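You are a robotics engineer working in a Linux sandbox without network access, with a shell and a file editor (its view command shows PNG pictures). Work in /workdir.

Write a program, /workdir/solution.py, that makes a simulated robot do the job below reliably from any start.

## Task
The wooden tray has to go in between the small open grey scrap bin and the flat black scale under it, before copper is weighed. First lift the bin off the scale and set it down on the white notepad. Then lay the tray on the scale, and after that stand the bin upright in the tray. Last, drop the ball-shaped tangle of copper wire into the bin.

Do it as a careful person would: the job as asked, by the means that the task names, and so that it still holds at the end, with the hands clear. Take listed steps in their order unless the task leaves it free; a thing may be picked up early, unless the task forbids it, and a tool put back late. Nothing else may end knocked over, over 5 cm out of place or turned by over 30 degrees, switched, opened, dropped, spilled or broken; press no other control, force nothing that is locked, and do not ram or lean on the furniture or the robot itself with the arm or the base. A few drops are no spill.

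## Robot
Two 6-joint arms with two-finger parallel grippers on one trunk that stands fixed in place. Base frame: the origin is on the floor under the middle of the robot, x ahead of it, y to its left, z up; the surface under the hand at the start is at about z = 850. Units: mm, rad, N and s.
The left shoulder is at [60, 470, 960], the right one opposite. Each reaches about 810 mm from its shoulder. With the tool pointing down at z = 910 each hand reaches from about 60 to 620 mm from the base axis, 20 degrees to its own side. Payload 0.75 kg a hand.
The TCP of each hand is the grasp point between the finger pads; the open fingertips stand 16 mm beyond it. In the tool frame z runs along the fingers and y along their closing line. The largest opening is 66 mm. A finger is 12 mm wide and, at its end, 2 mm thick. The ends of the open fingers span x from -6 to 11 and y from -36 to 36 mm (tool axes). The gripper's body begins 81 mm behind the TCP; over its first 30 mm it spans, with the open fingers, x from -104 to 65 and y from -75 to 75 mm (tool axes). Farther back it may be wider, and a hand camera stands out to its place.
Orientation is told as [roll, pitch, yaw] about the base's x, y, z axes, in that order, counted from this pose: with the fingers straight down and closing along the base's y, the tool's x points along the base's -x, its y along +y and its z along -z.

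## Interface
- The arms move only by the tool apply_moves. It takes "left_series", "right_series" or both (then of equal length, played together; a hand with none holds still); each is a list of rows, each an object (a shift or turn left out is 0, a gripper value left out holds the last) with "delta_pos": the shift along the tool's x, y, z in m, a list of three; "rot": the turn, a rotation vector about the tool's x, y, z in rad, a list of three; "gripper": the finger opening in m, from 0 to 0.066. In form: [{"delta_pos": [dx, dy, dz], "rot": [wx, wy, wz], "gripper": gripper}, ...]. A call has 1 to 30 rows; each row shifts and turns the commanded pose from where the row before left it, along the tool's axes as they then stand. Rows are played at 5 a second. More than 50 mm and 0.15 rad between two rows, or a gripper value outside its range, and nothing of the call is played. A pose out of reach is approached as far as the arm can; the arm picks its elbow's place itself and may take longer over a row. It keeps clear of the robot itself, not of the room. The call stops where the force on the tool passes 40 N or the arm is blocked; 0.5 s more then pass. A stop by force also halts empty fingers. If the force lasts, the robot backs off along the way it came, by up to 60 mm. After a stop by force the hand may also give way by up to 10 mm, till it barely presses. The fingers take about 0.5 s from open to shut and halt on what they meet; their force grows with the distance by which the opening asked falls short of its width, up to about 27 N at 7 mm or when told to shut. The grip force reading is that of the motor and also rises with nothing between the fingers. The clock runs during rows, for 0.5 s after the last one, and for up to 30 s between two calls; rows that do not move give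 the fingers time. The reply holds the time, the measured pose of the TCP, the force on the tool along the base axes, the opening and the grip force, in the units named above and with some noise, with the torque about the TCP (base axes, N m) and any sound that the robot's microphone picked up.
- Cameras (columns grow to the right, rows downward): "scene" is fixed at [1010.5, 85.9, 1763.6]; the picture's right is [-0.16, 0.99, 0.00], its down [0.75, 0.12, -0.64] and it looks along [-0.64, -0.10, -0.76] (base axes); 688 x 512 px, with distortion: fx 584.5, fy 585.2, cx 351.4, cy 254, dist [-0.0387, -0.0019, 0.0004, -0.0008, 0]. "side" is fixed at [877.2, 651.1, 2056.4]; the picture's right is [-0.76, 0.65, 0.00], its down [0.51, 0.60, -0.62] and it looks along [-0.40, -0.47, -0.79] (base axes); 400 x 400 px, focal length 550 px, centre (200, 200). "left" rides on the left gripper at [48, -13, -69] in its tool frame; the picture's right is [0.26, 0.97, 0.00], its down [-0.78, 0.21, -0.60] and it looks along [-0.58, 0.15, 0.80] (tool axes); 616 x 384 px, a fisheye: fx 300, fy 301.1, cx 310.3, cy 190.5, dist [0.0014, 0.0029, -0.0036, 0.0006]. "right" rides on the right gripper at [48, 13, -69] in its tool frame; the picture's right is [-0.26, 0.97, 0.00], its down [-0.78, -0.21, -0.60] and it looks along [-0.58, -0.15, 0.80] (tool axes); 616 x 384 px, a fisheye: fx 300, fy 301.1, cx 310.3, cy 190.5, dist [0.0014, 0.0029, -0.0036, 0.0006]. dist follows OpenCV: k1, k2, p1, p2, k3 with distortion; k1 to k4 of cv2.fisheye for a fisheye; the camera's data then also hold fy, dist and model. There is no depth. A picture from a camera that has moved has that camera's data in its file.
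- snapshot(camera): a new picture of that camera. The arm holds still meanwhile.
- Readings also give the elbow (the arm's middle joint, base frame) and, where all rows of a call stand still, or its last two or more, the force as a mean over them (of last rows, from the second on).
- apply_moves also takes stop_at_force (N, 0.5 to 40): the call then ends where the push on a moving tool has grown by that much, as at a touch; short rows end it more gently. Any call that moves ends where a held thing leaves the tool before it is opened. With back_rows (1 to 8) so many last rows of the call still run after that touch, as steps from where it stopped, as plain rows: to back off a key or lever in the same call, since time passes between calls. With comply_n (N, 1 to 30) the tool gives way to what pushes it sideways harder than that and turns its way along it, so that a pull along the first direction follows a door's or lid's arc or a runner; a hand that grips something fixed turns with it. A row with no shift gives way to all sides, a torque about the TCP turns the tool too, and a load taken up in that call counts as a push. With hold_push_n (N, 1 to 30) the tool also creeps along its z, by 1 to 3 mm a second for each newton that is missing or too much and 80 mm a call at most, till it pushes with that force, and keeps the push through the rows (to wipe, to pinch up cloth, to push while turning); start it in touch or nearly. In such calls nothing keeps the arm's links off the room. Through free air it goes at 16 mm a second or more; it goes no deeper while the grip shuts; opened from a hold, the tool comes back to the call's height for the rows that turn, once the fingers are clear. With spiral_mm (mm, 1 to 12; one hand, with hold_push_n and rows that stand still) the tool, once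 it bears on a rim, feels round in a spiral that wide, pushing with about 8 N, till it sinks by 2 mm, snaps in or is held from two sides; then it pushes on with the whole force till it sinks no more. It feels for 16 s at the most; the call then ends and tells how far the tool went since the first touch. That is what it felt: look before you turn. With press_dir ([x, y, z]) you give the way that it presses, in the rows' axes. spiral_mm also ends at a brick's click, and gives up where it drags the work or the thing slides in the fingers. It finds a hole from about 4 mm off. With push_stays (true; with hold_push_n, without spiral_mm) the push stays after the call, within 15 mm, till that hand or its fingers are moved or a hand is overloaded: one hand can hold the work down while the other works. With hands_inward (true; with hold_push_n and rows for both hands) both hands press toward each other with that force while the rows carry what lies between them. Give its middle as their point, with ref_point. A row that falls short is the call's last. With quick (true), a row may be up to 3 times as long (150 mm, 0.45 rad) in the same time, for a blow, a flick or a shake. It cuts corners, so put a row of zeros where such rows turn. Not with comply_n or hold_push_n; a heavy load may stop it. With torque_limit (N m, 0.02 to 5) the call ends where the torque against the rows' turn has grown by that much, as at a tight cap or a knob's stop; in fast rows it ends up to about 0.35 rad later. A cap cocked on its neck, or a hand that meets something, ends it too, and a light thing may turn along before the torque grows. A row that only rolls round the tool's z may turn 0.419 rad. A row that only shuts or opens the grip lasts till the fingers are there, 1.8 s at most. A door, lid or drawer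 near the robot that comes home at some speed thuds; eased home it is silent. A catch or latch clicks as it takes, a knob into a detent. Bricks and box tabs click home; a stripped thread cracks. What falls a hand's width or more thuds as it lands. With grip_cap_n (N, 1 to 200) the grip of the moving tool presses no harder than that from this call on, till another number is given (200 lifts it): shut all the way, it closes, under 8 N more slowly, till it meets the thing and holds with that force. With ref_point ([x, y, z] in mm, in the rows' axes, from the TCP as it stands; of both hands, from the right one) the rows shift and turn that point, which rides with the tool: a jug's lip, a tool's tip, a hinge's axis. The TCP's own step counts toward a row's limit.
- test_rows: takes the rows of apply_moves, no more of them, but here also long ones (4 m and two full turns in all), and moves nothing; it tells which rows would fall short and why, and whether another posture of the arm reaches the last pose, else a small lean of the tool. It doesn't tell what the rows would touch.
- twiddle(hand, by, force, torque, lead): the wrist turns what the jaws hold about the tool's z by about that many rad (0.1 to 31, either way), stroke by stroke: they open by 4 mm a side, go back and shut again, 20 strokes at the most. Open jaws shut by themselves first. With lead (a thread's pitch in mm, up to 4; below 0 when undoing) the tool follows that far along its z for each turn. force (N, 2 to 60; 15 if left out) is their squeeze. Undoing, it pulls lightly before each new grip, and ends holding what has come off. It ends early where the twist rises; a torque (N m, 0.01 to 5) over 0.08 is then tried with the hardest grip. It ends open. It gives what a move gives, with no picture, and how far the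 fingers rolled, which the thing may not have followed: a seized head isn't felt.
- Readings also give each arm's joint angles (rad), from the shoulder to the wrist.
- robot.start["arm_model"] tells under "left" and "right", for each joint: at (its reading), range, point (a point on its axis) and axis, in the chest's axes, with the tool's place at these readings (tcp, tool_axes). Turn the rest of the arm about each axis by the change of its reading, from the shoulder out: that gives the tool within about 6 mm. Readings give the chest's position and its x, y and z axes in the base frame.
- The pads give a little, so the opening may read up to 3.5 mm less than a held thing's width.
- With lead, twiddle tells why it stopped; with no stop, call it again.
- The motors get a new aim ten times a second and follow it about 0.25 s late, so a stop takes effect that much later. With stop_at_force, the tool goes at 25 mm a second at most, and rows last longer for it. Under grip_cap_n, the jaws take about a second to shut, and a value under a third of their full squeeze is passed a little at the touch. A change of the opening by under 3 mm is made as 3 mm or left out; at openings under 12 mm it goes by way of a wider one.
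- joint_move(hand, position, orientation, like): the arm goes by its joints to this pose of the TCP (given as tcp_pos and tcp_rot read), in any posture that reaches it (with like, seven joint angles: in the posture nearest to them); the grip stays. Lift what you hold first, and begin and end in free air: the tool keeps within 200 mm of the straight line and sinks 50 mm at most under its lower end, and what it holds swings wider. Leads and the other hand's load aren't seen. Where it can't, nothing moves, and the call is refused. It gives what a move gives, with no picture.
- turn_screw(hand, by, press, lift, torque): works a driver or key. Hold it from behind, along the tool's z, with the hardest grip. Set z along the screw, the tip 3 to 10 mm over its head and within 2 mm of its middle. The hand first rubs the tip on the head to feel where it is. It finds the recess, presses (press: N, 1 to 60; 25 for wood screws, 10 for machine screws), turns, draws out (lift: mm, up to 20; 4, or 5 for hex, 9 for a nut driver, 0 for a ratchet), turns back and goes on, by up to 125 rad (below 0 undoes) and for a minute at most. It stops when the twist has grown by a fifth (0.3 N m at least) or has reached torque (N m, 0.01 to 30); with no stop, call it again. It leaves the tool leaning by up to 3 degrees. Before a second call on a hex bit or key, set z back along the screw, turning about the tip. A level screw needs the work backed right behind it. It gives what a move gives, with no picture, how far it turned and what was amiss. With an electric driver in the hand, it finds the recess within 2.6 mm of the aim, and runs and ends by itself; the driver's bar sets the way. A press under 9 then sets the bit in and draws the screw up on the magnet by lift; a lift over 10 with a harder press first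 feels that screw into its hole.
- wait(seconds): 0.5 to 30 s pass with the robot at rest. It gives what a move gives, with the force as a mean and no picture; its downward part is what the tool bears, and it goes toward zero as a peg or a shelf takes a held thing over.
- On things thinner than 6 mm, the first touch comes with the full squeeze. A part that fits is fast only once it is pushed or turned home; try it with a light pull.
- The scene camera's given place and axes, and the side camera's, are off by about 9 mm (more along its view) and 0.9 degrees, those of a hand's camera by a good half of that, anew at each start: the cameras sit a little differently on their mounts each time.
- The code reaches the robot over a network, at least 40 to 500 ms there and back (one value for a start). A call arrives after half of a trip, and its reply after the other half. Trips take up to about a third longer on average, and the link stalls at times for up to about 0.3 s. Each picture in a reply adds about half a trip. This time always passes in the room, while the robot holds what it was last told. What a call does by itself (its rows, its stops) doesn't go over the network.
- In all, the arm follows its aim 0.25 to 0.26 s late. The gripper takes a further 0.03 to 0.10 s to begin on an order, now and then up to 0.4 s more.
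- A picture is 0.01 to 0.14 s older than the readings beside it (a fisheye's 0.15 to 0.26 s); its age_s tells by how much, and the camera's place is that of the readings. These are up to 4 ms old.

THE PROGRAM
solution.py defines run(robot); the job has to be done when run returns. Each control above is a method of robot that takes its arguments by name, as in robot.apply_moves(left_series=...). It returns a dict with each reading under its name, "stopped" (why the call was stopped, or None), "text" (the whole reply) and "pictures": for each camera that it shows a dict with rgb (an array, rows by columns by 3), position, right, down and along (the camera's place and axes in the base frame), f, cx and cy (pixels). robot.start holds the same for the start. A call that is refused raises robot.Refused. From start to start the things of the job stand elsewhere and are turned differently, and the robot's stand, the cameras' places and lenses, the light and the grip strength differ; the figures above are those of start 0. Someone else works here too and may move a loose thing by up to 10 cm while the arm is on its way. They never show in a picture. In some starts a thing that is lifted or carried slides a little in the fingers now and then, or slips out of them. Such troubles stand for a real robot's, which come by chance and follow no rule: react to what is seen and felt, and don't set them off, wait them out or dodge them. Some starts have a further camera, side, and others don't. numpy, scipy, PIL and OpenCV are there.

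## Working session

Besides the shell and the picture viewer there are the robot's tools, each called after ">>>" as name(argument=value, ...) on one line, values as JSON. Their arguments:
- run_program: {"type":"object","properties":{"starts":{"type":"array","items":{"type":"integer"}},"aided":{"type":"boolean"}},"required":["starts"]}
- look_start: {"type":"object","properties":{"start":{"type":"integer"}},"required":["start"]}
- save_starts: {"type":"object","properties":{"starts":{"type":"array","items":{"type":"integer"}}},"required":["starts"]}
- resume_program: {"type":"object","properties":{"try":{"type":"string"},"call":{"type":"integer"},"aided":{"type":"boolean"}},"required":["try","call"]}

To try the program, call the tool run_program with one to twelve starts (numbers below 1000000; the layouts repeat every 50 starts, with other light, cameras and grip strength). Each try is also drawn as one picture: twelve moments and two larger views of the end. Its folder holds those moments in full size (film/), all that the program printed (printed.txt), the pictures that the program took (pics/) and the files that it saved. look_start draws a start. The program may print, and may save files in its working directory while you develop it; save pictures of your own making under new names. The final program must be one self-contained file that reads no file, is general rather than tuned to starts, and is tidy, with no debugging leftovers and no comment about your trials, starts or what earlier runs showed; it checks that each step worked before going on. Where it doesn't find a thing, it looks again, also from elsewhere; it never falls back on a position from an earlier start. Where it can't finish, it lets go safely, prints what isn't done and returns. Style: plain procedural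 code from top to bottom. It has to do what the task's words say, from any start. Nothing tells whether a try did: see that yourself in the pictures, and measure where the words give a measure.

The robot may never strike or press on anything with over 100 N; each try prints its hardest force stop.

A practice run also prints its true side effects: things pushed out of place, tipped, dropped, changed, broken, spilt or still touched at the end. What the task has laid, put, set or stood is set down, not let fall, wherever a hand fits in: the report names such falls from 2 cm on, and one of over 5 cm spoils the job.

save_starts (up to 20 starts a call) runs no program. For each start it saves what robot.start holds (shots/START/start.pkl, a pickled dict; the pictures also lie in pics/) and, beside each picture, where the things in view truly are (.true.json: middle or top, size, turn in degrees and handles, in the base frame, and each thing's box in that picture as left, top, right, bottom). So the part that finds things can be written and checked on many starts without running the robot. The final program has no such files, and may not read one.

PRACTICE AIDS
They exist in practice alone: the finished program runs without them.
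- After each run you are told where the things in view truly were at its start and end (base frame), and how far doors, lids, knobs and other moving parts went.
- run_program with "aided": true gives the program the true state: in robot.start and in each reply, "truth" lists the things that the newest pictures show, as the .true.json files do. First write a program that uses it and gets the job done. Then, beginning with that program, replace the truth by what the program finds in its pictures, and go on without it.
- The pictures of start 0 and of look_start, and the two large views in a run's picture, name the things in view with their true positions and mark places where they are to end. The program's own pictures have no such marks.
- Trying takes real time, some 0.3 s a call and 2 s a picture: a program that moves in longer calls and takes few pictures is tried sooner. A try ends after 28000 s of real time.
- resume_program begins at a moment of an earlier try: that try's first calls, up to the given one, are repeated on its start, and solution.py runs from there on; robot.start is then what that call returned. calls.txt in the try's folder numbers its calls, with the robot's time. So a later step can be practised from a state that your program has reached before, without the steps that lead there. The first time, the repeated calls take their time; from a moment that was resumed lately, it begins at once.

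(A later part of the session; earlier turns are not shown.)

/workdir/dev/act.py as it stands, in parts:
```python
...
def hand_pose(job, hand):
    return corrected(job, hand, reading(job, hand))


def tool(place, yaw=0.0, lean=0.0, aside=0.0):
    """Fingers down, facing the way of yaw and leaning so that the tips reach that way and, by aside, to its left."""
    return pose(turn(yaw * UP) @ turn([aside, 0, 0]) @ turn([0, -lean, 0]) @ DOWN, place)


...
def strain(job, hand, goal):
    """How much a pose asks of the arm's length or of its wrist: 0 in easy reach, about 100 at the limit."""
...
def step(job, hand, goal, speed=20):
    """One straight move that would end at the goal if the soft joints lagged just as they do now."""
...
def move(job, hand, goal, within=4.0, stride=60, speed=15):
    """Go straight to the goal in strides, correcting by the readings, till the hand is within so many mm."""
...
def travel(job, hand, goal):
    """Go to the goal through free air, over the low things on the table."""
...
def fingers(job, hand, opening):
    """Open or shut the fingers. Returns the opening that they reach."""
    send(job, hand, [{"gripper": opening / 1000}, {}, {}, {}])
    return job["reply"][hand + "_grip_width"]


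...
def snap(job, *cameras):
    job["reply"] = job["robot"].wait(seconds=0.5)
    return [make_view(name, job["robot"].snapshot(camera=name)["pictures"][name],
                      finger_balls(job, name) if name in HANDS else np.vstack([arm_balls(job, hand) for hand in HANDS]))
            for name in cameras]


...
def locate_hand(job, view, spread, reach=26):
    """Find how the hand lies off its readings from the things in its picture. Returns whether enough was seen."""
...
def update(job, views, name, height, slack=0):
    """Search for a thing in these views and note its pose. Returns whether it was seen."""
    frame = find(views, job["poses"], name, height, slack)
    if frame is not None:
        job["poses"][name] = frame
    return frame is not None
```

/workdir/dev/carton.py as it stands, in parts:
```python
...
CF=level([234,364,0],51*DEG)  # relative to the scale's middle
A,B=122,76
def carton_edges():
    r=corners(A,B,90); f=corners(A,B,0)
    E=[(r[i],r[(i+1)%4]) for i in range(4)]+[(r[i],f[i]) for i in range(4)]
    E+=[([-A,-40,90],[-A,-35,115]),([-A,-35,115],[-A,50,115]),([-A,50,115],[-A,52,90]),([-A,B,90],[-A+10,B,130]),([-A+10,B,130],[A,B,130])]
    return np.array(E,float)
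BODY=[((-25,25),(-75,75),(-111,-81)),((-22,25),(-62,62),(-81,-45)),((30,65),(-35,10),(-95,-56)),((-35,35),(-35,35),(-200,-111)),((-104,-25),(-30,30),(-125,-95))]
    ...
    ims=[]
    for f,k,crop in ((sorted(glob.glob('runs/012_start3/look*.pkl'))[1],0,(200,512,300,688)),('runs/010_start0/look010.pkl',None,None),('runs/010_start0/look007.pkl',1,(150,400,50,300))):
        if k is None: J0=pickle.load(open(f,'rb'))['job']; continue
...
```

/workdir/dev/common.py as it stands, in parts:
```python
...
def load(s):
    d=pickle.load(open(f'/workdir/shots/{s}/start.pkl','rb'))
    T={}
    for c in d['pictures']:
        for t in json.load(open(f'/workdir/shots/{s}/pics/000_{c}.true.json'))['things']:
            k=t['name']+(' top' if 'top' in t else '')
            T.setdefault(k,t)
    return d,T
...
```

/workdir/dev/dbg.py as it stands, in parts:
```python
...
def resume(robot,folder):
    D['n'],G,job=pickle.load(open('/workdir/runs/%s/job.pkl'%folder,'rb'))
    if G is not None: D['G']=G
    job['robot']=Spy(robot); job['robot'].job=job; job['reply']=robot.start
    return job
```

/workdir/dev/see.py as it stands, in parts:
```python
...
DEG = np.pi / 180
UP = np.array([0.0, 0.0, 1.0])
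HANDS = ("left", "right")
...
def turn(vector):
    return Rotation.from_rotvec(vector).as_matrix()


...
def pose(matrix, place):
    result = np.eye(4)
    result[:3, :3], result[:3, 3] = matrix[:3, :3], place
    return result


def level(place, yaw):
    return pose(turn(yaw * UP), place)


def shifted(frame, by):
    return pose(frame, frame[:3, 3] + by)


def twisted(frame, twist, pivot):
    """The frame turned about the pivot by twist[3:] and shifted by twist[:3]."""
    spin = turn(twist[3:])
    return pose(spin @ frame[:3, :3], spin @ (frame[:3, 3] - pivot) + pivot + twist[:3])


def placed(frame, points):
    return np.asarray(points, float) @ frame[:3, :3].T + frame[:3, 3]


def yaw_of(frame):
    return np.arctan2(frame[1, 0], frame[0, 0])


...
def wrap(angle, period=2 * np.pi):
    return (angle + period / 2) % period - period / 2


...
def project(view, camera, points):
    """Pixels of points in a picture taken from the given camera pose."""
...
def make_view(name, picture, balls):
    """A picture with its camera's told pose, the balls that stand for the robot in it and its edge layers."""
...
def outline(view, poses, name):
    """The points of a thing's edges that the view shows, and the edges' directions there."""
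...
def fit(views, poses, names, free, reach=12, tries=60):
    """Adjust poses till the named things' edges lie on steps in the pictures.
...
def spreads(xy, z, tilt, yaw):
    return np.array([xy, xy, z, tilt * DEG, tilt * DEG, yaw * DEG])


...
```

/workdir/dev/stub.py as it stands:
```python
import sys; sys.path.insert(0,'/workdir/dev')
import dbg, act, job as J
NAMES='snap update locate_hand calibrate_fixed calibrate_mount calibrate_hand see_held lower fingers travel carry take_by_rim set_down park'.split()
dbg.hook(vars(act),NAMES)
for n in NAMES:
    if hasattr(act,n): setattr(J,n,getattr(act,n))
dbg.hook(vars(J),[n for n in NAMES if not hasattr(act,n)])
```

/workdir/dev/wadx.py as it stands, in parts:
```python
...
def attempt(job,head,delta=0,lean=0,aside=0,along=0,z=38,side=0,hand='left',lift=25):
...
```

View /workdir/dev/a.jpg

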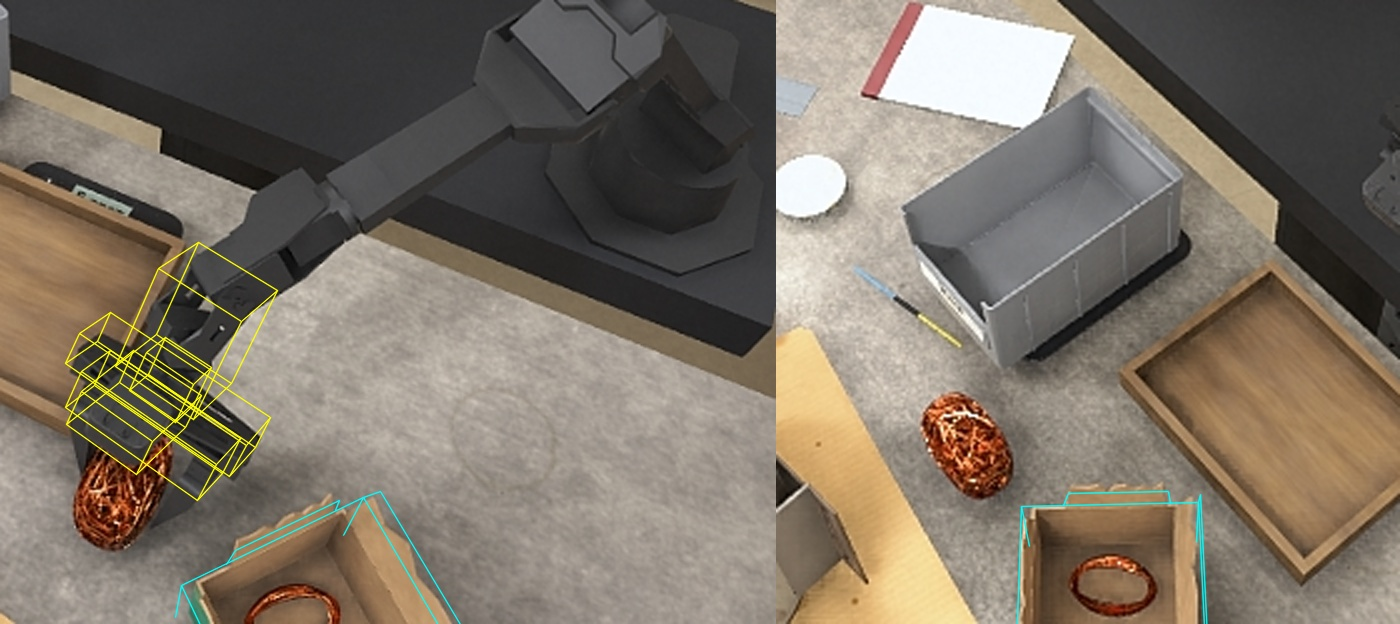

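```bash
cd /workdir; sed -i 's/^A,B=122,76/A,B=122,70/; s/-35,115\]/-35,120]/g; s/50,115\]/50,120]/g' dev/carton.py; cat > dev/wplan.py <<'E'
import sys; sys.path.insert(0,'/workdir/dev')
import json,glob
from carton import *
from job import *
CP=np.vstack([np.linspace(a,b,25) for a,b in carton_edges()])
def layout(s):
    T={}
    for f in glob.glob(f'/workdir/shots/{s}/pics/*.true.json'):
        d=json.load(open(f))
        for t in (d if isinstance(d,list) else d.get('things',d)):
            if 'centre' in t: T[t['name']]=t
    P={}
    for n,k,off in (('wad','tangled copper wad',90),('scale','kitchen scale',90),('tray','wooden tray',0),('pad','notepad',90),('bin','parts bin',-90)):
        P[n]=level([*T[k]['centre'][:2],868 if n=='bin' else 850],(T[k]['yaw']+off)*DEG)
    return dict(poses=P,grips={},error={h:np.eye(4) for h in HANDS},shoulder={'left':np.array([60,470,960.]),'right':np.array([60,-470,960.])})
def clear(g,pts):
    q=placed(inv(g),pts); best=1e9
    for b in BODY:
        b=np.array(b,float); d=np.abs(q-b.mean(1))-(b[:,1]-b[:,0])/2
        best=min(best,(norm(np.maximum(d,0),axis=1)+np.minimum(d.max(1),0)).min())
    return best
def length(job,g,h='left'): return norm(g[:3,3]-200*g[:3,2]-job['shoulder'][h])
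if __name__=='__main__':
  for s in range(40):
    job=layout(s); P=job['poses']; w=P['wad']; pts=placed(P['scale']@CF,CP)
    az=np.arctan2(w[1,3]-470,w[0,3]-60); lam=az+wrap(yaw_of(w)-az,np.pi)
    opts=[]
    for d in range(-40,41,5):
        for L in range(0,46,5):
            for a in (0,10):
                g=tool([*w[:2,3],892],lam+d*DEG,L*DEG,a*DEG)
                c=clear(g,pts); st=strain(job,'left',shifted(g,20*UP))
                opts.append((st+2*max(0,15-c)+0.3*abs(d)+0.3*L+a*.5,d,L,a,round(c),round(length(job,g)),round(np.degrees(lam)+d)))
    print(s,'mis %.0f'%np.degrees(lam-az),min(opts)[1:],end=' | ' if s%2==0 else '\n')
E
python3 dev/wplan.py
```

```text
0 mis -60 (35, 40, 10, 17, 568, -56) | 1 mis -53 (40, 45, 10, 4, 550, -47)
2 mis 45 (-5, 45, 0, 51, 527, 14) | 3 mis 30 (-5, 40, 0, 58, 524, -8)
4 mis -55 (25, 35, 10, 5, 571, -59) | 5 mis 26 (0, 30, 0, 52, 524, -2)
6 mis 35 (-25, 45, 0, 15, 533, -20) | 7 mis 39 (-5, 45, 0, 78, 523, -3)
8 mis -43 (35, 45, 0, 17, 523, -36) | 9 mis -54 (40, 45, 0, 49, 573, -50)
10 mis 21 (0, 35, 0, 49, 522, -7) | 11 mis 22 (-10, 45, 0, 30, 532, -23)
12 mis 40 (-5, 40, 0, 55, 526, 8) | 13 mis -52 (35, 45, 10, 18, 536, -50)
14 mis 47 (-35, 45, 0, 25, 559, -23) | 15 mis -73 (40, 35, 10, 18, 544, -61)
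16 mis -70 (40, 45, 10, 10, 581, -56) | 17 mis -63 (40, 45, 10, 43, 578, -58)
18 mis 26 (-15, 45, 0, 42, 547, -15) | 19 mis 26 (-15, 45, 0, 42, 547, -15)
20 mis -57 (25, 40, 10, 15, 565, -64) | 21 mis 33 (-5, 40, 0, 30, 525, 2)
22 mis 31 (-5, 45, 0, 18, 529, -3) | 23 mis 39 (-5, 40, 0, 49, 526, 7)
24 mis 29 (0, 35, 0, 53, 529, 1) | 25 mis -61 (25, 30, 10, 15, 566, -62)
26 mis -73 (40, 45, 10, 9, 573, -60) | 27 mis 2 (0, 45, 0, 20, 540, -23)
28 mis 32 (-20, 45, 0, 37, 528, -20) | 29 mis -55 (40, 45, 0, 21, 528, -45)
30 mis -69 (40, 45, 10, 33, 567, -63) | 31 mis -62 (40, 35, 10, 13, 523, -54)
32 mis -86 (40, 45, 10, -2, 594, -72) | 33 mis 10 (0, 45, 0, 27, 520, -21)
34 mis -65 (40, 45, 10, 26, 562, -58) | 35 mis 45 (-35, 45, 0, 23, 552, -25)
36 mis 14 (0, 40, 0, 36, 519, -18) | 37 mis -63 (40, 45, 10, 5, 572, -56)
38 mis -35 (35, 45, 10, 17, 533, -30) | 39 mis -64 (30, 30, 10, 15, 559, -61)
```

```bash
cd /workdir; cat >> dev/wadx.py <<'E'
def spin(job,by,head,lean=42,z=28,hand='left'):
    P=job['poses']; sh=job['shoulder'][hand]
    fingers(job,hand,0)
    def way(k,out=0,up=0):
        w=P['wad']; w=max((w,w@level([0,0,0],np.pi)),key=lambda f:f[:2,0]@(w[:2,3]-sh[:2]))
        tip=placed(w@level([0,0,0],k*DEG),[33,-np.sign(by)*(30+out),z+up])
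        g=tool(tip,head*DEG,lean*DEG); return shifted(g,-16*g[:3,2])
    travel(job,hand,way(0,22,65))
    *views,close=snap(job,*job['fixed'],hand)
    update(job,views,'wad',TABLE); locate_hand(job,close,spreads(4,3,1.2,1.2))
    print('spin',by,T(),'strain',strain(job,hand,way(by)))
    move(job,hand,way(0,18),3,25,10)
    for k in np.linspace(0,by,5):
        step(job,hand,way(k),5); snap(job,'scene'); print('   ',k,(inv(way(k))@hand_pose(job,hand))[:3,3],job['reply'][hand+'_force'],T())
    move(job,hand,way(by,25,10),8); move(job,hand,way(by,25,75),8)
    P['wad']=P['wad']@level([0,0,0],by*DEG)
    update(job,snap(job,*job['fixed']),'wad',TABLE)
E
cat > solution.py <<'E'
import sys,os; sys.path.insert(0,'/workdir/dev')
from wadx import *
def run(robot):
    job=dbg.resume(robot,'010_'+os.getcwd().split('_')[-1])
    spin(job,60,-25)
    attempt(job,-20,5,45,z=42)
E
```

```text
(no output)
```

>>> resume_program(try="runs/010_start0", call=122, aided=true)

```text
start 0: the program ran to its end; ended at 221 s after 97 calls; force stops 0; side effects: copper wad is still touched; picture: runs/014_start0/film.png
truly, at the start (base frame, mm): parts bin middle [460.0, -10.0, 931.0], turned 90.0 degrees; notepad middle [363.0, -294.0, 854.0], turned -146.0 degrees; wooden tray middle [391.0, 268.0, 865.0], turned -91.0 degrees; kitchen scale pan top [458.0, -10.0, 868.0], turned -90.0 degrees; wooden tray top [391.0, 268.0, 858.0], turned -91.0 degrees; tangled copper wad middle [648.0, 110.0, 886.0], turned -1.0 degrees; parts bin top [460.0, -10.0, 873.0], turned 90.0 degrees; kitchen scale middle [440.0, -10.0, 859.0], turned -90.0 degrees
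truly, at the end (base frame, mm): parts bin middle [365.0, -292.0, 920.0], turned 61.0 degrees; notepad middle [363.0, -294.0, 854.0], turned -146.0 degrees; wooden tray middle [466.0, -10.0, 883.0], turned -91.0 degrees; kitchen scale pan top [457.0, -9.0, 868.0], turned -91.0 degrees; wooden tray top [466.0, -10.0, 876.0], turned -91.0 degrees; tangled copper wad middle [663.0, 126.0, 913.0], turned 16.0 degrees; parts bin top [365.0, -292.0, 862.0], turned 61.0 degrees; copper wire hank middle [621.0, 290.0, 858.0], turned 42.0 degrees; spliced lead middle [600.0, -70.0, 853.0], turned 102.0 degrees; copper wire hank middle [673.0, 334.0, 858.0], turned 51.0 degrees; green scrap carton middle [674.0, 354.0, 915.0], turned 51.0 degrees; cardboard sheet middle [864.0, 43.0, 852.0], turned 83.0 degrees; blue wire offcut middle [863.0, 220.0, 855.0], turned -34.0 degrees; large motor stator middle [895.0, 43.0, 944.0], turned 97.0 degrees; blue wire offcut middle [893.0, 227.0, 853.0], turned -50.0 degrees; kitchen scale middle [439.0, -8.0, 859.0], turned -91.0 degrees
truly, parts that move: small red pliers handle turns from 0 (shut) to 32 (open) degrees: 0 at the start, 0 to 0 on the way, 0 at the end; kitchen scale tare button slides from 0 (shut) to 2 (open) mm: -0 at the start, -0 to -0 on the way, -0 at the end
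spin 60 [648.0, 110.0, 886.0] y-1.0 t0 size[61.0, 97.0, 72.0] strain 54.688047675849134
    0.0 [ 9.2 -0.8  2.5] [-10.7, 17.6, 18.2] [648.0, 110.0, 886.0] y-1.0 t0 size[61.0, 97.0, 72.0]
    15.0 [13.  -1.5 10.2] [-10.5, 16.1, 11.4] [648.0, 110.0, 886.0] y-1.0 t0 size[61.0, 97.0, 72.0]
    30.0 [  9.7 -10.2   3.9] [-19.2, 17.4, 8.9] [649.0, 110.0, 886.0] y0.0 t0 size[61.0, 97.0, 72.0]
    45.0 [15.8 -6.3 10.3] [-22.3, 17.1, 1.3] [656.0, 118.0, 886.0] y7.0 t0 size[61.0, 97.0, 72.0]
    60.0 [0.  0.1 0.9] [-25.2, 19.0, -1.1] [663.0, 123.0, 886.0] y15.0 t0 size[61.0, 97.0, 72.0]
try -20 5 45 0 0 42 0 strain 101 [663.0, 123.0, 886.0] y15.0 t0 size[61.0, 97.0, 72.0]
   down miss [ 0.   0.7 -1.2] F [-6.0, 2.3, 4.1] g 65.8 [663.0, 123.0, 886.0] y16.0 t0 size[61.0, 97.0, 72.0]
   shut 59.7 27.0 lifted 59.7 [663.0, 126.0, 913.0] y16.0 t0 size[61.0, 97.0, 72.0]
```

>>> resume_program(try="runs/010_start16", call=131, aided=true)

```text
start 16: the program crashed; ended at 217 s after 67 calls; force stops 0; side effects: none; picture: runs/015_start16/film.png
truly, at the start (base frame, mm): parts bin middle [510.0, 40.0, 931.0], turned 90.0 degrees; notepad middle [406.0, -212.0, 854.0], turned 85.0 degrees; wooden tray middle [430.0, 331.0, 865.0], turned 109.0 degrees; kitchen scale pan top [508.0, 40.0, 868.0], turned -90.0 degrees; wooden tray top [430.0, 331.0, 858.0], turned 109.0 degrees; tangled copper wad middle [697.0, 158.0, 886.0], turned 174.0 degrees; parts bin top [510.0, 40.0, 873.0], turned 90.0 degrees; kitchen scale middle [490.0, 40.0, 859.0], turned -90.0 degrees
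truly, at the end (base frame, mm): parts bin middle [407.0, -211.0, 920.0], turned 85.0 degrees; notepad middle [406.0, -212.0, 854.0], turned 85.0 degrees; wooden tray middle [526.0, 31.0, 883.0], turned 85.0 degrees; kitchen scale pan top [503.0, 44.0, 868.0], turned -94.0 degrees; wooden tray top [526.0, 31.0, 876.0], turned 85.0 degrees; tangled copper wad middle [707.0, 166.0, 886.0], turned -171.0 degrees; parts bin top [407.0, -211.0, 862.0], turned 85.0 degrees; spliced lead middle [650.0, -20.0, 853.0], turned 102.0 degrees; copper wire hank middle [672.0, 340.0, 858.0], turned 42.0 degrees; kitchen scale middle [485.0, 45.0, 859.0], turned -94.0 degrees; green scrap carton middle [724.0, 404.0, 915.0], turned 51.0 degrees; copper wire hank middle [723.0, 384.0, 858.0], turned 51.0 degrees; cardboard sheet middle [915.0, 92.0, 852.0], turned 83.0 degrees; large motor stator middle [946.0, 92.0, 944.0], turned 97.0 degrees; small red pliers middle [830.0, 347.0, 855.0], turned -124.0 degrees; small red pliers handle middle [847.0, 344.0, 855.0], turned to 0.0 degrees (shut 0.0, open 32.0)
truly, parts that move: small red pliers handle turns from 0 (shut) to 32 (open) degrees: 0 at the start, 0 to 0 on the way, 0 at the end
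spin 60 [697.0, 158.0, 886.0] y174.0 t0 size[61.0, 97.0, 72.0] strain 83.68989840084487
    0.0 [8.3 0.4 2.4] [-12.2, 18.7, 20.4] [697.0, 158.0, 886.0] y174.0 t0 size[61.0, 97.0, 72.0]
    15.0 [11.1 -1.3  9.3] [-7.4, 14.6, 14.9] [697.0, 158.0, 886.0] y174.0 t0 size[61.0, 97.0, 72.0]
    30.0 [13.6 -7.3  9.1] [-11.7, 14.2, 10.9] [698.0, 158.0, 886.0] y177.0 t0 size[61.0, 97.0, 72.0]
    45.0 [ 11.2 -14.1   6.2] [-21.1, 14.7, 5.3] [700.0, 158.0, 886.0] y179.0 t0 size[61.0, 97.0, 72.0]
    60.0 [ 7.  -8.7  4.8] [-24.7, 14.1, 2.0] [706.0, 165.0, 886.0] y-171.0 t0 size[61.0, 97.0, 72.0]
Traceback (most recent call last):
  File "solution.py", line 6, in run
    attempt(job,-20,5,45,z=42)
    ~~~~~~~^^^^^^^^^^^^^^^^^^^
  File "/workdir/dev/wadx.py", line 18, in attempt
    travel(job,hand,back(g,65))
    ~~~~~~^^^^^^^^^^^^^^^^^^^^^
  File "/workdir/dev/dbg.py", line 48, in w
    try: r=f(job,*a,**k)
           ~^^^^^^^^^^^^
  File "/workdir/dev/act.py", line 97, in travel
    move(job, hand, goal)
    ~~~~^^^^^^^^^^^^^^^^^
  File "/workdir/dev/act.py", line 88, in move
    raise Trouble("the %s hand does not get to its place" % hand)
act.Trouble: the left hand does not get to its place
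```

```bash
cd /workdir; sed -n 1,52p runs/015_start16/dbg.txt | grep -v snap | cut -c1-170
```

```text
> fingers left 0
  #132 t153.8 l n4 [ 282.6  313.1 1128.9] [ 1.1 -8.1  0.9] cmd [0. 0. 0.] miss [-0.5  0.7  0.6] g0.0/24 F[ 7 -8  6]
< fingers 0.0
> travel left [635.6 136.5 954.9]
  #133 t155.3 l n4 [ 364.3  272.3 1096.3] [ -0.7 -16.5  -4.5] cmd [ 86.7 -44.1 -39.3] miss [-5.   3.3  6.7] g0.0/23 F[-10   6  -5]
  #134 t156.7 l n4 [ 455.8  225.4 1050.8] [ -1.  -24.4 -11.3] cmd [ 91.7 -47.4 -46. ] miss [-0.2  0.5  0.5] g0.0/23 F[-12   7  -4]
  #135 t158.2 l n4 [ 543.   180.  1011.1] [  0.  -33.  -18.2] cmd [ 86.9 -44.5 -39.8] miss [ 0.3 -0.9  0.1] g0.0/24 F[-13   8  -3]
  #136 t159.6 l n4 [630.2 136.4 971.7] [  1.4 -41.6 -25.2] cmd [ 86.4 -43.2 -39.4] miss [ 0.8 -0.4 -0. ] g0.0/24 F[-18  11  -2]
  #137 t160.6 l n2 [633.4 134.3 957.2] [  1.5 -42.5 -25.5] cmd [ -0.8   0.4 -20.1] miss [ 4.  -2.5  5.6] g0.0/24 F[ 2 -2  6]
  #138 t161.5 l n1 [629.8 136.4 947.7] [  1.2 -41.3 -25.3] cmd [-4.   2.5 -5.6] miss [ 0.4 -0.4 -3.9] g0.0/23 F[ 4 -4  3]
< update True  | wad [700.7 158.9 886. ] y83.5 t0.0 (e [0.2 0.5 0.1] -0 T0)
< hand left True [5.8 5.8 0.6] [-0.8  0.1 -1.6]
  #143 t164.6 l n2 [632.8 136.9 932.9] [  1.2 -41.8 -24.8] cmd [  1.6  -2.4 -18.7] miss [2.1 2.  6.1] g0.0/23 F[ 1 -1  6]
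  #144 t165.8 l n3 [631.4 133.  908.4] [  0.8 -41.3 -24.3] cmd [ -0.6  -4.3 -24.9] miss [-0.8  0.4  0.4] g0.0/23 F[ 2 -1  6]
  #145 t166.9 l n2 [636.4 130.5 897.5] [  1.1 -42.7 -23.9] cmd [  2.4  -2.8 -19.1] miss [2.6 0.3 8.2] g0.0/23 F[-6  5  9]
  #146 t167.7 l n1 [637.3 130.2 896.8] [  0.8 -42.9 -23.7] cmd [-2.6 -0.3 -8.2] miss [ 3.5 -0.   7.5] g0.0/23 F[-10   8   8]
  #147 t168.6 l n1 [637.3 130.2 896.6] [  0.6 -42.7 -23.8] cmd [-3.5  0.  -7.5] miss [ 3.5 -0.   7.3] g0.0/24 F[-3  3 13]
  #148 t169.4 l n1 [637.5 130.9 896.1] [  0.7 -42.9 -23.5] cmd [-3.5  0.  -7.3] miss [3.7 0.7 6.8] g0.0/24 F[18 -7 19]
  #149 t170.3 l n1 [636.7 131.3 896.1] [  0.8 -42.8 -23.7] cmd [-3.7 -0.7 -6.8] miss [2.9 1.1 6.8] g0.0/23 F[22 -9 18]
  #150 t171.1 l n1 [636.1 133.4 895.2] [  1.2 -42.2 -24. ] cmd [-2.9 -1.1 -6.8] miss [2.3 3.2 5.9] g0.0/24 F[13  0 20]
  #151 t172.0 l n1 [636.1 134.4 894.1] [  1.6 -42.2 -24.4] cmd [-2.3 -3.2 -5.9] miss [2.3 4.2 4.8] g0.0/23 F[17 -3 26]
  #152 t172.8 l n1 [635.9 134.7 893.7] [  1.2 -42.1 -23.8] cmd [-2.3 -4.2 -4.8] miss [2.1 4.5 4.4] g0.0/23 F[-4 13 22]
  #153 t174.3 l n4 [647.6 130.8 882.3] [  2.2 -40.4 -25.6] cmd [15.8 -6.5 -4.4] miss [-4.1  2.6 -7. ] g0.0/23 F[-13  19  22]
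  #156 t177.1 l n4 [657.9 120.5 875.1] [  0.6 -40.7 -23.5] cmd [ 12.7 -10.    7.3] miss [ -2.5  -0.  -14.2] g0.0/23 F[-8 16 15]
  #159 t179.9 l n4 [664.  111.5 872.6] [  1.2 -40.1 -24.9] cmd [12.9 -4.8 14.3] miss [ -6.9  -3.9 -16.7] g0.0/24 F[-15  16   9]
  #162 t182.9 l n5 [671.9 102.7 876.8] [  0.6 -40.4 -24.8] cmd [18.2  2.6 15.9] miss [-10.4 -10.4 -12.5] g0.0/23 F[-24  15   6]
  #165 t186.1 l n6 [687.8 106.8 881.2] [  0.9 -40.8 -24.6] cmd [21.4 11.8 12.1] miss [-6.1 -7.1 -8.1] g0.0/23 F[-26  13   4]
  #168 t188.4 l n2 [687.4 108.9 881.5] [  1.8 -40.7 -23.5] cmd [ -9.4 -13.   18.3] miss [  8.4  15.1 -17.8] g0.0/23 F[ 30 -14   1]
  #169 t189.5 l n2 [674.6  92.2 882.4] [  1.3 -39.9 -24.7] cmd [ -8.4 -15.1  17.8] miss [ -4.4  -1.6 -16.9] g0.0/24 F[ 0  1 -6]
  #170 t190.7 l n2 [675.7  89.2 898.3] [  1.3 -41.8 -24.7] cmd [ 4.4  1.6 16.9] miss [-3.3 -4.6 -1. ] g0.0/23 F[ 31 -21  -2]
  #171 t192.1 l n3 [675.9  89.6 941. ] [  0.9 -42.7 -24.5] cmd [ 1.7  2.3 33. ] miss [-1.5 -1.9  9.7] g0.0/23 F[-7  3 -5]
  #172 t192.9 l n2 [676.9  89.9 952.4] [  0.7 -43.4 -24.4] cmd [ 3.1  4.2 23.3] miss [ -2.1  -3.9 -11.9] g0.0/23 F[ 3 -3 -1]
  #173 t193.8 l n1 [676.   91.1 964.5] [  0.6 -43.8 -24. ] cmd [ 2.1  3.9 11.9] miss [-3.  -2.7  0.2] g0.0/24 F[-11   7  -1]
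< update True  | wad [710.4 167.3 886. ] y98.3 t0.0 (e [-0.2  1.   0.1] -1 T0)
> fingers left 66
  #177 t198.1 l n4 [676.4  91.7 957.9] [  0.8 -43.3 -24. ] cmd [0. 0. 0.] miss [ 0.3  0.5 -6.7] g66.0/0 F[-4  4 -3]
< fingers 66.0
> travel left [710.4 167.3 957. ]
  #178 t198.9 l n1 [676.4  91.7 958.2] [  0.8 -43.4 -24. ] cmd [ 0.   0.  16.5] miss [  0.   -0.  -16.2] g66.0/0 F[-5  2 -2]
  #179 t199.8 l n1 [675.1  92.6 956.8] [  0.9 -42.8 -24.1] cmd [ 0.  -0.  16.2] miss [ -1.3   0.9 -17.6] g66.0/0 F[11 -7 -3]
  #180 t200.7 l n1 [673.2  93.7 987.1] [  0.5 -44.5 -23.8] cmd [ 1.3 -0.9 17.6] miss [-3.2  2.  12.7] g66.0/0 F[-4  2  2]
  #181 t202.2 l n4 [685.5 122.7 984.3] [  0.9 -44.7 -46.8] cmd [15.7 33.9 -6.3] miss [-3.4 -4.9  3.5] g66.0/0 F[-10   3   0]
  #182 t203.2 l n5 [685.3 127.9 979.3] [  0.2 -44.4 -49. ] cmd [19.1 38.9 -9.9] miss [-19.3 -33.7   4.9] g66.0/0 F[-8  2  0]
  #183 t204.1 l n4 [685.3 130.2 982.7] [  0.5 -44.7 -50.8] cmd [19.3 33.7 -4.9] miss [-19.3 -31.4   8.3] g66.0/0 F[-5  2  2]
  #184 t204.9 l n4 [685.9 131.5 983. ] [  1.  -45.1 -52.2] cmd [19.3 31.4 -8.3] miss [-18.7 -30.1   8.6] g66.0/0 F[-1  0  3]
```

```bash
cd /workdir; sed -n '/take_by_rim/,$p' runs/010_start33/dbg.txt | cut -c1-150 | sed -n '9,26p'; sed -n '/take_by_rim/,$p' runs/010_start16/dbg.txt | cut -c1-150 | sed -n '5,30p'; cat > dev/show.py <<'E'
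import sys; sys.path.insert(0,'/workdir/dev')
import pickle,numpy as np,cv2
from see import *
import act
def load(f):
    L=pickle.load(open(f,'rb')); V=[]
    for v in L['views']:
        w=make_view(v['name'],v,v['balls']); V.append(w)
    return L,V
def overlay(v,poses,names,size=500,half=170):
    cam=poses[v['name']]; c=project(v,cam,placed(poses[names[0]],[[0,0,40]]))[0]
    h=half*v['f']/norm(cam[:3,3]-poses[names[0]][:3,3]); s=size/(2*h); o=c-h
    im=cv2.warpAffine(v['rgb'],np.array([[s,0,-s*o[0]],[0,s,-s*o[1]]]),(size,size),flags=cv2.INTER_CUBIC)
    for n in names:
        p,_=outline(v,poses,n)
        for q in (project(v,cam,p)-o)*s: cv2.circle(im,(int(q[0]),int(q[1])),1,(0,255,0),-1)
    return im
def save(ims,cols=3):
    ims=ims+[ims[0]*0]*(-len(ims)%cols)
    cv2.imwrite('/workdir/dev/a.jpg',np.vstack([np.hstack(ims[i:i+cols]) for i in range(0,len(ims),cols)])[...,::-1])
E
python3 - <<'E'
import sys; sys.path.insert(0,'/workdir/dev')
from show import *
L,V=load('runs/010_start33/look039.pkl'); J=L['job']; now=act.hand_pose(J,'right')
P=dict(J['poses'],bin=now@inv(J['grips']['bin']))
P,m=fit(V,P,['bin'],{'bin':(now[:3,3],spreads(4,5,5,3))},20,200); print(m['bin'].mean(),len(m['bin']),L['truth']['bin'])
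save([overlay(v,P,['bin']) for v in V],2)
E
```

```text
  snap 22 scene side right
< update True  | bin [465.2  -8.2 931.3] y0.2 t0.4 (e [ 0.2 -0.5  0.3] 0 T0)
< hand right True [ 6.1 -0.9 -2.8] [-0.6  0.8  1.7]
  #23 t28.5 r n1 [ 462.4  -76.  1014.6] [ -0.3 -33.4  -1.7] cmd [ -4.9   0.7 -12.8] miss [ 2.7  3.2 -6.9] g44.1/0 F[11 15  5]
  #24 t29.3 r n1 [ 460.   -77.5 1012. ] [ -0.3 -33.1  -1.5] cmd [-2.7 -3.2  6.9] miss [ 0.3  1.7 -9.5] g44.1/0 F[15 21  5]
  #25 t30.1 r n1 [ 458.   -78.4 1022.1] [  0.9 -33.5  -1.8] cmd [-0.3 -1.7  9.5] miss [-1.7  0.8  0.6] g44.1/0 F[13 21  4]
  #26 t31.1 r n2 [ 459.4  -78.9 1013. ] [  1.3 -33.5  -1.7] cmd [  0.6  -0.3 -13.5] miss [ 0.8 -0.2  4.4] g44.1/0 F[12 17  5]
  #27 t32.4 r n3 [ 459.6  -80.2 1004.6] [  1.6 -33.7  -2.4] cmd [ -0.3  -0.  -18. ] miss [ 0.5 -1.3  9.6] g44.1/0 F[6 9 6]
  #28 t33.6 r n3 [459.9 -80.9 989.9] [  1.5 -34.4  -2.6] cmd [  0.1   1.  -23.1] miss [ 0.2 -1.7  8.4] g44.1/0 F[3 3 7]
  #29 t34.6 r n2 [458.8 -79.9 976.8] [ -0.1 -33.   -1.3] cmd [-0.2  1.7 -8.4] miss [-0.9 -0.7 -4.7] g44.1/0 F[-12 -17  -4]
  #30 t35.4 r n1 [459.1 -79.8 976.9] [  0.  -33.1  -1.5] cmd [0.9 0.7 4.7] miss [-0.6 -0.6 -4.6] g44.1/0 F[-10 -14  -4]
  #31 t36.2 r n1 [459.6 -78.8 978.6] [  0.2 -33.3  -1.6] cmd [0.6 0.6 4.6] miss [-0.1  0.4 -2.9] g44.1/0 F[-5 -7 -3]
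> fingers right 0
  #32 t38.1 r n4 [459.6 -77.8 979.6] [  0.5 -33.4  -1.9] cmd [0. 0. 0.] miss [0. 1. 1.] g2.7/31 F[-6 -9  1]
< fingers 2.7
> carry right bin [464.8  -8.4 890. ] 3
  #33 t39.3 r n3 [460.1 -78.  992.1] [ -0.1 -33.2  -1.6] cmd [-0.6 -0.3 21.4] miss [ 1.1  0.1 -8.9] g4.0/0 F[-4 -7 -8]
  #34 t40.1 r n1 [459.4 -77.1 993.9] [  0.1 -33.3  -1.7] cmd [-1.1 -0.1  8.9] miss [ 0.4  1.  -7.1] g2.7/31 F[ 0 -1 -9]
> travel right [ 513.1  -31.2 1033. ]
  #16 t22.1 r n4 [ 341.9 -242.  1103.2] [  0.  -13.4  -0.1] cmd [ 54.7  68.6 -24.1] miss [-2.9 -2.2 -1.9] g44.0/0 F[ -8 -10  -7]
  #17 t23.5 r n4 [ 399.3 -171.2 1081.7] [  0.8 -19.   -0.4] cmd [ 57.6  70.8 -22.2] miss [-0.2 -0.   0.7] g44.0/0 F[ -9 -12  -7]
  #18 t24.9 r n4 [ 457.  -101.8 1056.1] [  1.  -24.7  -0.5] cmd [ 54.9  68.7 -24.8] miss [ 2.8  0.7 -0.8] g44.0/0 F[-13 -15  -6]
  #19 t26.2 r n3 [ 506.9  -36.8 1035.2] [  1.9 -29.9  -1.6] cmd [ 51.9  67.9 -23.3] miss [-2.  -2.9  2.4] g44.0/0 F[-6 -9 -2]
  #20 t27.0 r n1 [ 507.5  -36.  1033.5] [  1.7 -29.9  -1.3] cmd [ 2.   2.9 -2.4] miss [-1.4 -2.1  0.7] g44.0/0 F[-3 -6  0]
  snap 24 scene side right
< update True  | bin [512.9  40.9 930.6] y-0.1 t0.1 (e [-0.5  0.3 -0.3] 0 T0)
< hand right True [-0.5  7.9  1. ] [-1.5 -3.3 -0. ]
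  #25 t31.2 r n2 [514.9 -35.1 990.6] [ -0.7 -28.5   0.4] cmd [  6.   -3.3 -16.7] miss [  1.5   4.1 -26.1] g44.0/0 F[19 26  4]
  #26 t32.3 r n2 [ 514.5  -41.2 1018.1] [  2.1 -29.6  -1.1] cmd [-1.5 -4.1 26.1] miss [ 1.1 -2.   1.4] g44.0/0 F[22 26  8]
  #27 t33.3 r n2 [ 514.1  -40.8 1003.5] [  2.  -29.3  -1. ] cmd [ -0.4   0.7 -13.8] miss [-0.  -0.3 -0.8] g44.0/0 F[24 28  7]
  #28 t34.4 r n2 [514.7 -40.5 989.3] [  2.2 -29.6  -1.3] cmd [ -0.3   1.  -13. ] miss [ 0.9 -0.7 -1.2] g44.0/0 F[23 26  5]
  #29 t35.5 r n2 [513.5 -39.7 978.3] [  1.8 -29.9  -1.1] cmd [ -1.3   1.3 -12.6] miss [ 0.1 -0.5  1.6] g44.0/0 F[17 22  3]
> fingers right 0
  #30 t37.2 r n4 [513.2 -39.  979. ] [  2.1 -29.9  -1.5] cmd [0. 0. 0.] miss [-0.3  0.7  0.7] g2.6/30 F[ 9 11  1]
< fingers 2.6
> carry right bin [512.8  41.  890. ] 3
  #31 t38.6 r n3 [ 511.7  -40.8 1007.1] [  2.  -30.3  -1.1] cmd [-0.1  0.2 22.3] miss [-1.4 -2.   5.8] g2.6/30 F[-7 -9 -8]
  #32 t39.5 r n1 [ 512.   -39.3 1013.6] [  2.8 -30.5  -1.8] cmd [ 1.4  2.  -5.8] miss [-1.1 -0.5 12.3] g2.6/30 F[-19 -25 -12]
  #33 t40.5 r n2 [ 513.2  -37.5 1001.1] [  1.9 -29.9  -1.1] cmd [  1.1   0.5 -12.3] miss [ 0.1  1.3 -0.2] g2.6/30 F[-21 -24 -12]
  snap 36 scene side
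> see_held right bin .
< see_held None  | bin [512.3  41.9 950. ] y0.1 t2.1 (e [-1.1  0.3 -0.9] 0 T2)
> carry right bin [ 409.2 -211.3  886. ]
  #37 t43.9 r n4 [497.6 -69.7 981.1] [  1.2 -28.6  -1.7] cmd [-15.7 -36.4  -0.6] miss [ -0.    4.1 -19.4] g2.6/30 F[19 23  3]
0.7800039322147063 292 {'name': 'parts bin', 'centre': [460.0, -11.0, 934.0], 'size': [150.0, 235.0, 125.0], 'yaw': 90.0, 'tilt': 3, 'foot_top_z': [868.0, 1001.0], 'handles': [[574.0, -11.0, 937.0]]}
```

View /workdir/dev/a.jpg

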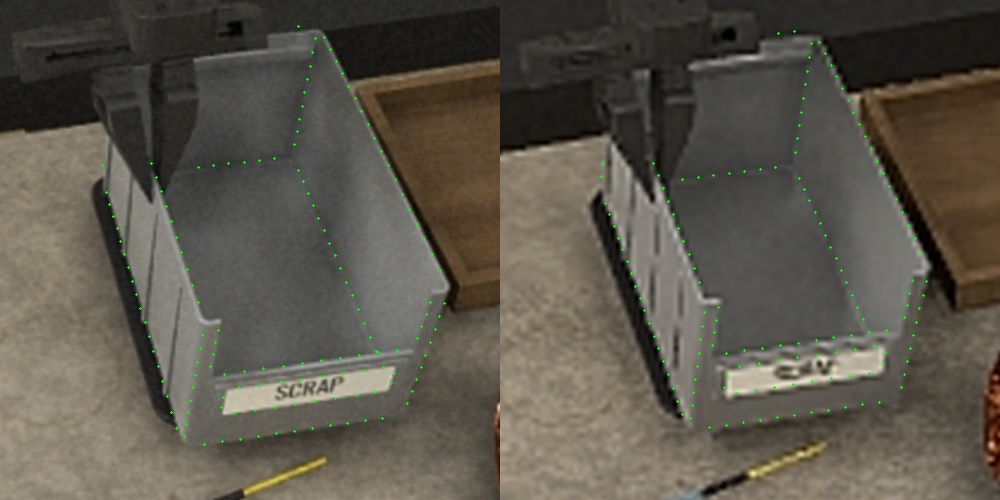

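```bash
cd /workdir; cat > dev/t8.py <<'E'
from show import *
import glob,re,time
rng=np.random.default_rng(1)
MID=dict(bin=62.8,tray=15)
def G_of(d):
    L=pickle.load(open(sorted(glob.glob(d+'/look*.pkl'))[1],'rb')); P=L['job']['poses']; T=L['truth']
    A=np.array([placed(P[n],m*UP) for n,m in(('bin',62.8),('tray',15),('pad',4))]); B=np.array([T[n]['centre'] for n in('bin','tray','pad')],float); a,b=A-A.mean(0),B-B.mean(0)
    R=turn(np.arctan2(np.cross(a,b)[:,2].sum(),(a*b)[:,:2].sum())*UP); return pose(R,B.mean(0)-R@A.mean(0))
cases=[]
for d in sorted(glob.glob('runs/009_*')+glob.glob('runs/010_*')):
    G=G_of(d)
    for f in sorted(glob.glob(d+'/look*.pkl')):
        L,V=load(f); J=L['job']
        for n in J['grips']: cases.append((f,G,L,V,n))
def run(label,fn):
  for nv in (1,2):
    E=[];t=time.time()
    for f,G,L,V,n in cases:
        J=L['job']; hand='right' if n=='bin' else 'left'; now=act.hand_pose(J,hand)
        for k in range(3):
            g=now@inv(J['grips'][n]); r=np.random.default_rng(k)
            if k: g=twisted(g,np.r_[0,0,k*5,g[:3,:3]@r.normal(size=3)*[4,4,0.5]*DEG*k*.7],now[:3,3])
            P,m=fn(V[:nv],dict(J['poses'],**{n:g}),n,now)
            E.append(np.r_[placed(G@P[n],MID[n]*UP)-L['truth'][n]['centre'],m[n].mean()])
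    E=np.array(E); d=norm(E[:,:3],axis=1); print(label,nv,'rms',np.sqrt((E[:,:3]**2).mean(0)).round(1),'worst',np.sort(d)[-5:].round(0),'match of worst',E[np.argsort(d)[-5:],3].round(2),'min good',E[d<3,3].min().round(2),'t%.2f'%((time.time()-t)/len(E)))
def one(sp): return lambda V,P,n,now: fit(V,P,[n],{n:(now[:3,3],spreads(*sp))},20,200)
def two(sp,sp2):
    def f(V,P,n,now):
        P,m=fit(V,P,[n],{n:(now[:3,3],spreads(*sp))},24,200)
        return fit(V,P,[n],{n:(P[n][:3,3],spreads(*sp2))},8,100)
    return f
if __name__=='__main__':
    print(len(cases))
    run('4,5',one((4,5,5,3))); run('5,10',one((5,10,6,3))); run('two',two((5,10,6,3),(8,8,1.5,1)))
E
cd dev; sed -i "s#glob.glob('runs/#glob.glob('/workdir/runs/#g" t8.py; OMP_NUM_THREADS=1 python3 t8.py
```

```text
21
4,5 1 rms [1.8 0.9 3. ] worst [ 4.  6. 12. 15. 16.] match of worst [0.87 0.76 0.74 0.74 0.74] min good 0.75 t0.07
4,5 2 rms [1.2 0.8 2.1] worst [ 2.  3.  9. 10. 11.] match of worst [0.77 0.78 0.78 0.78 0.78] min good 0.76 t0.15
5,10 1 rms [1.7 0.7 2.3] worst [ 4.  5.  5. 12. 12.] match of worst [0.84 0.87 0.87 0.74 0.74] min good 0.75 t0.08
5,10 2 rms [0.8 0.8 1.3] worst [ 2.  2.  2.  2. 10.] match of worst [0.77 0.77 0.77 0.77 0.78] min good 0.76 t0.15
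two 1 rms [2.  0.8 2.8] worst [ 6.  6. 13. 13. 13.] match of worst [0.87 0.87 0.74 0.74 0.74] min good 0.75 t0.11
two 2 rms [0.6 0.7 0.8] worst [2. 2. 2. 2. 2.] match of worst [0.77 0.77 0.77 0.77 0.76] min good 0.76 t0.21
```

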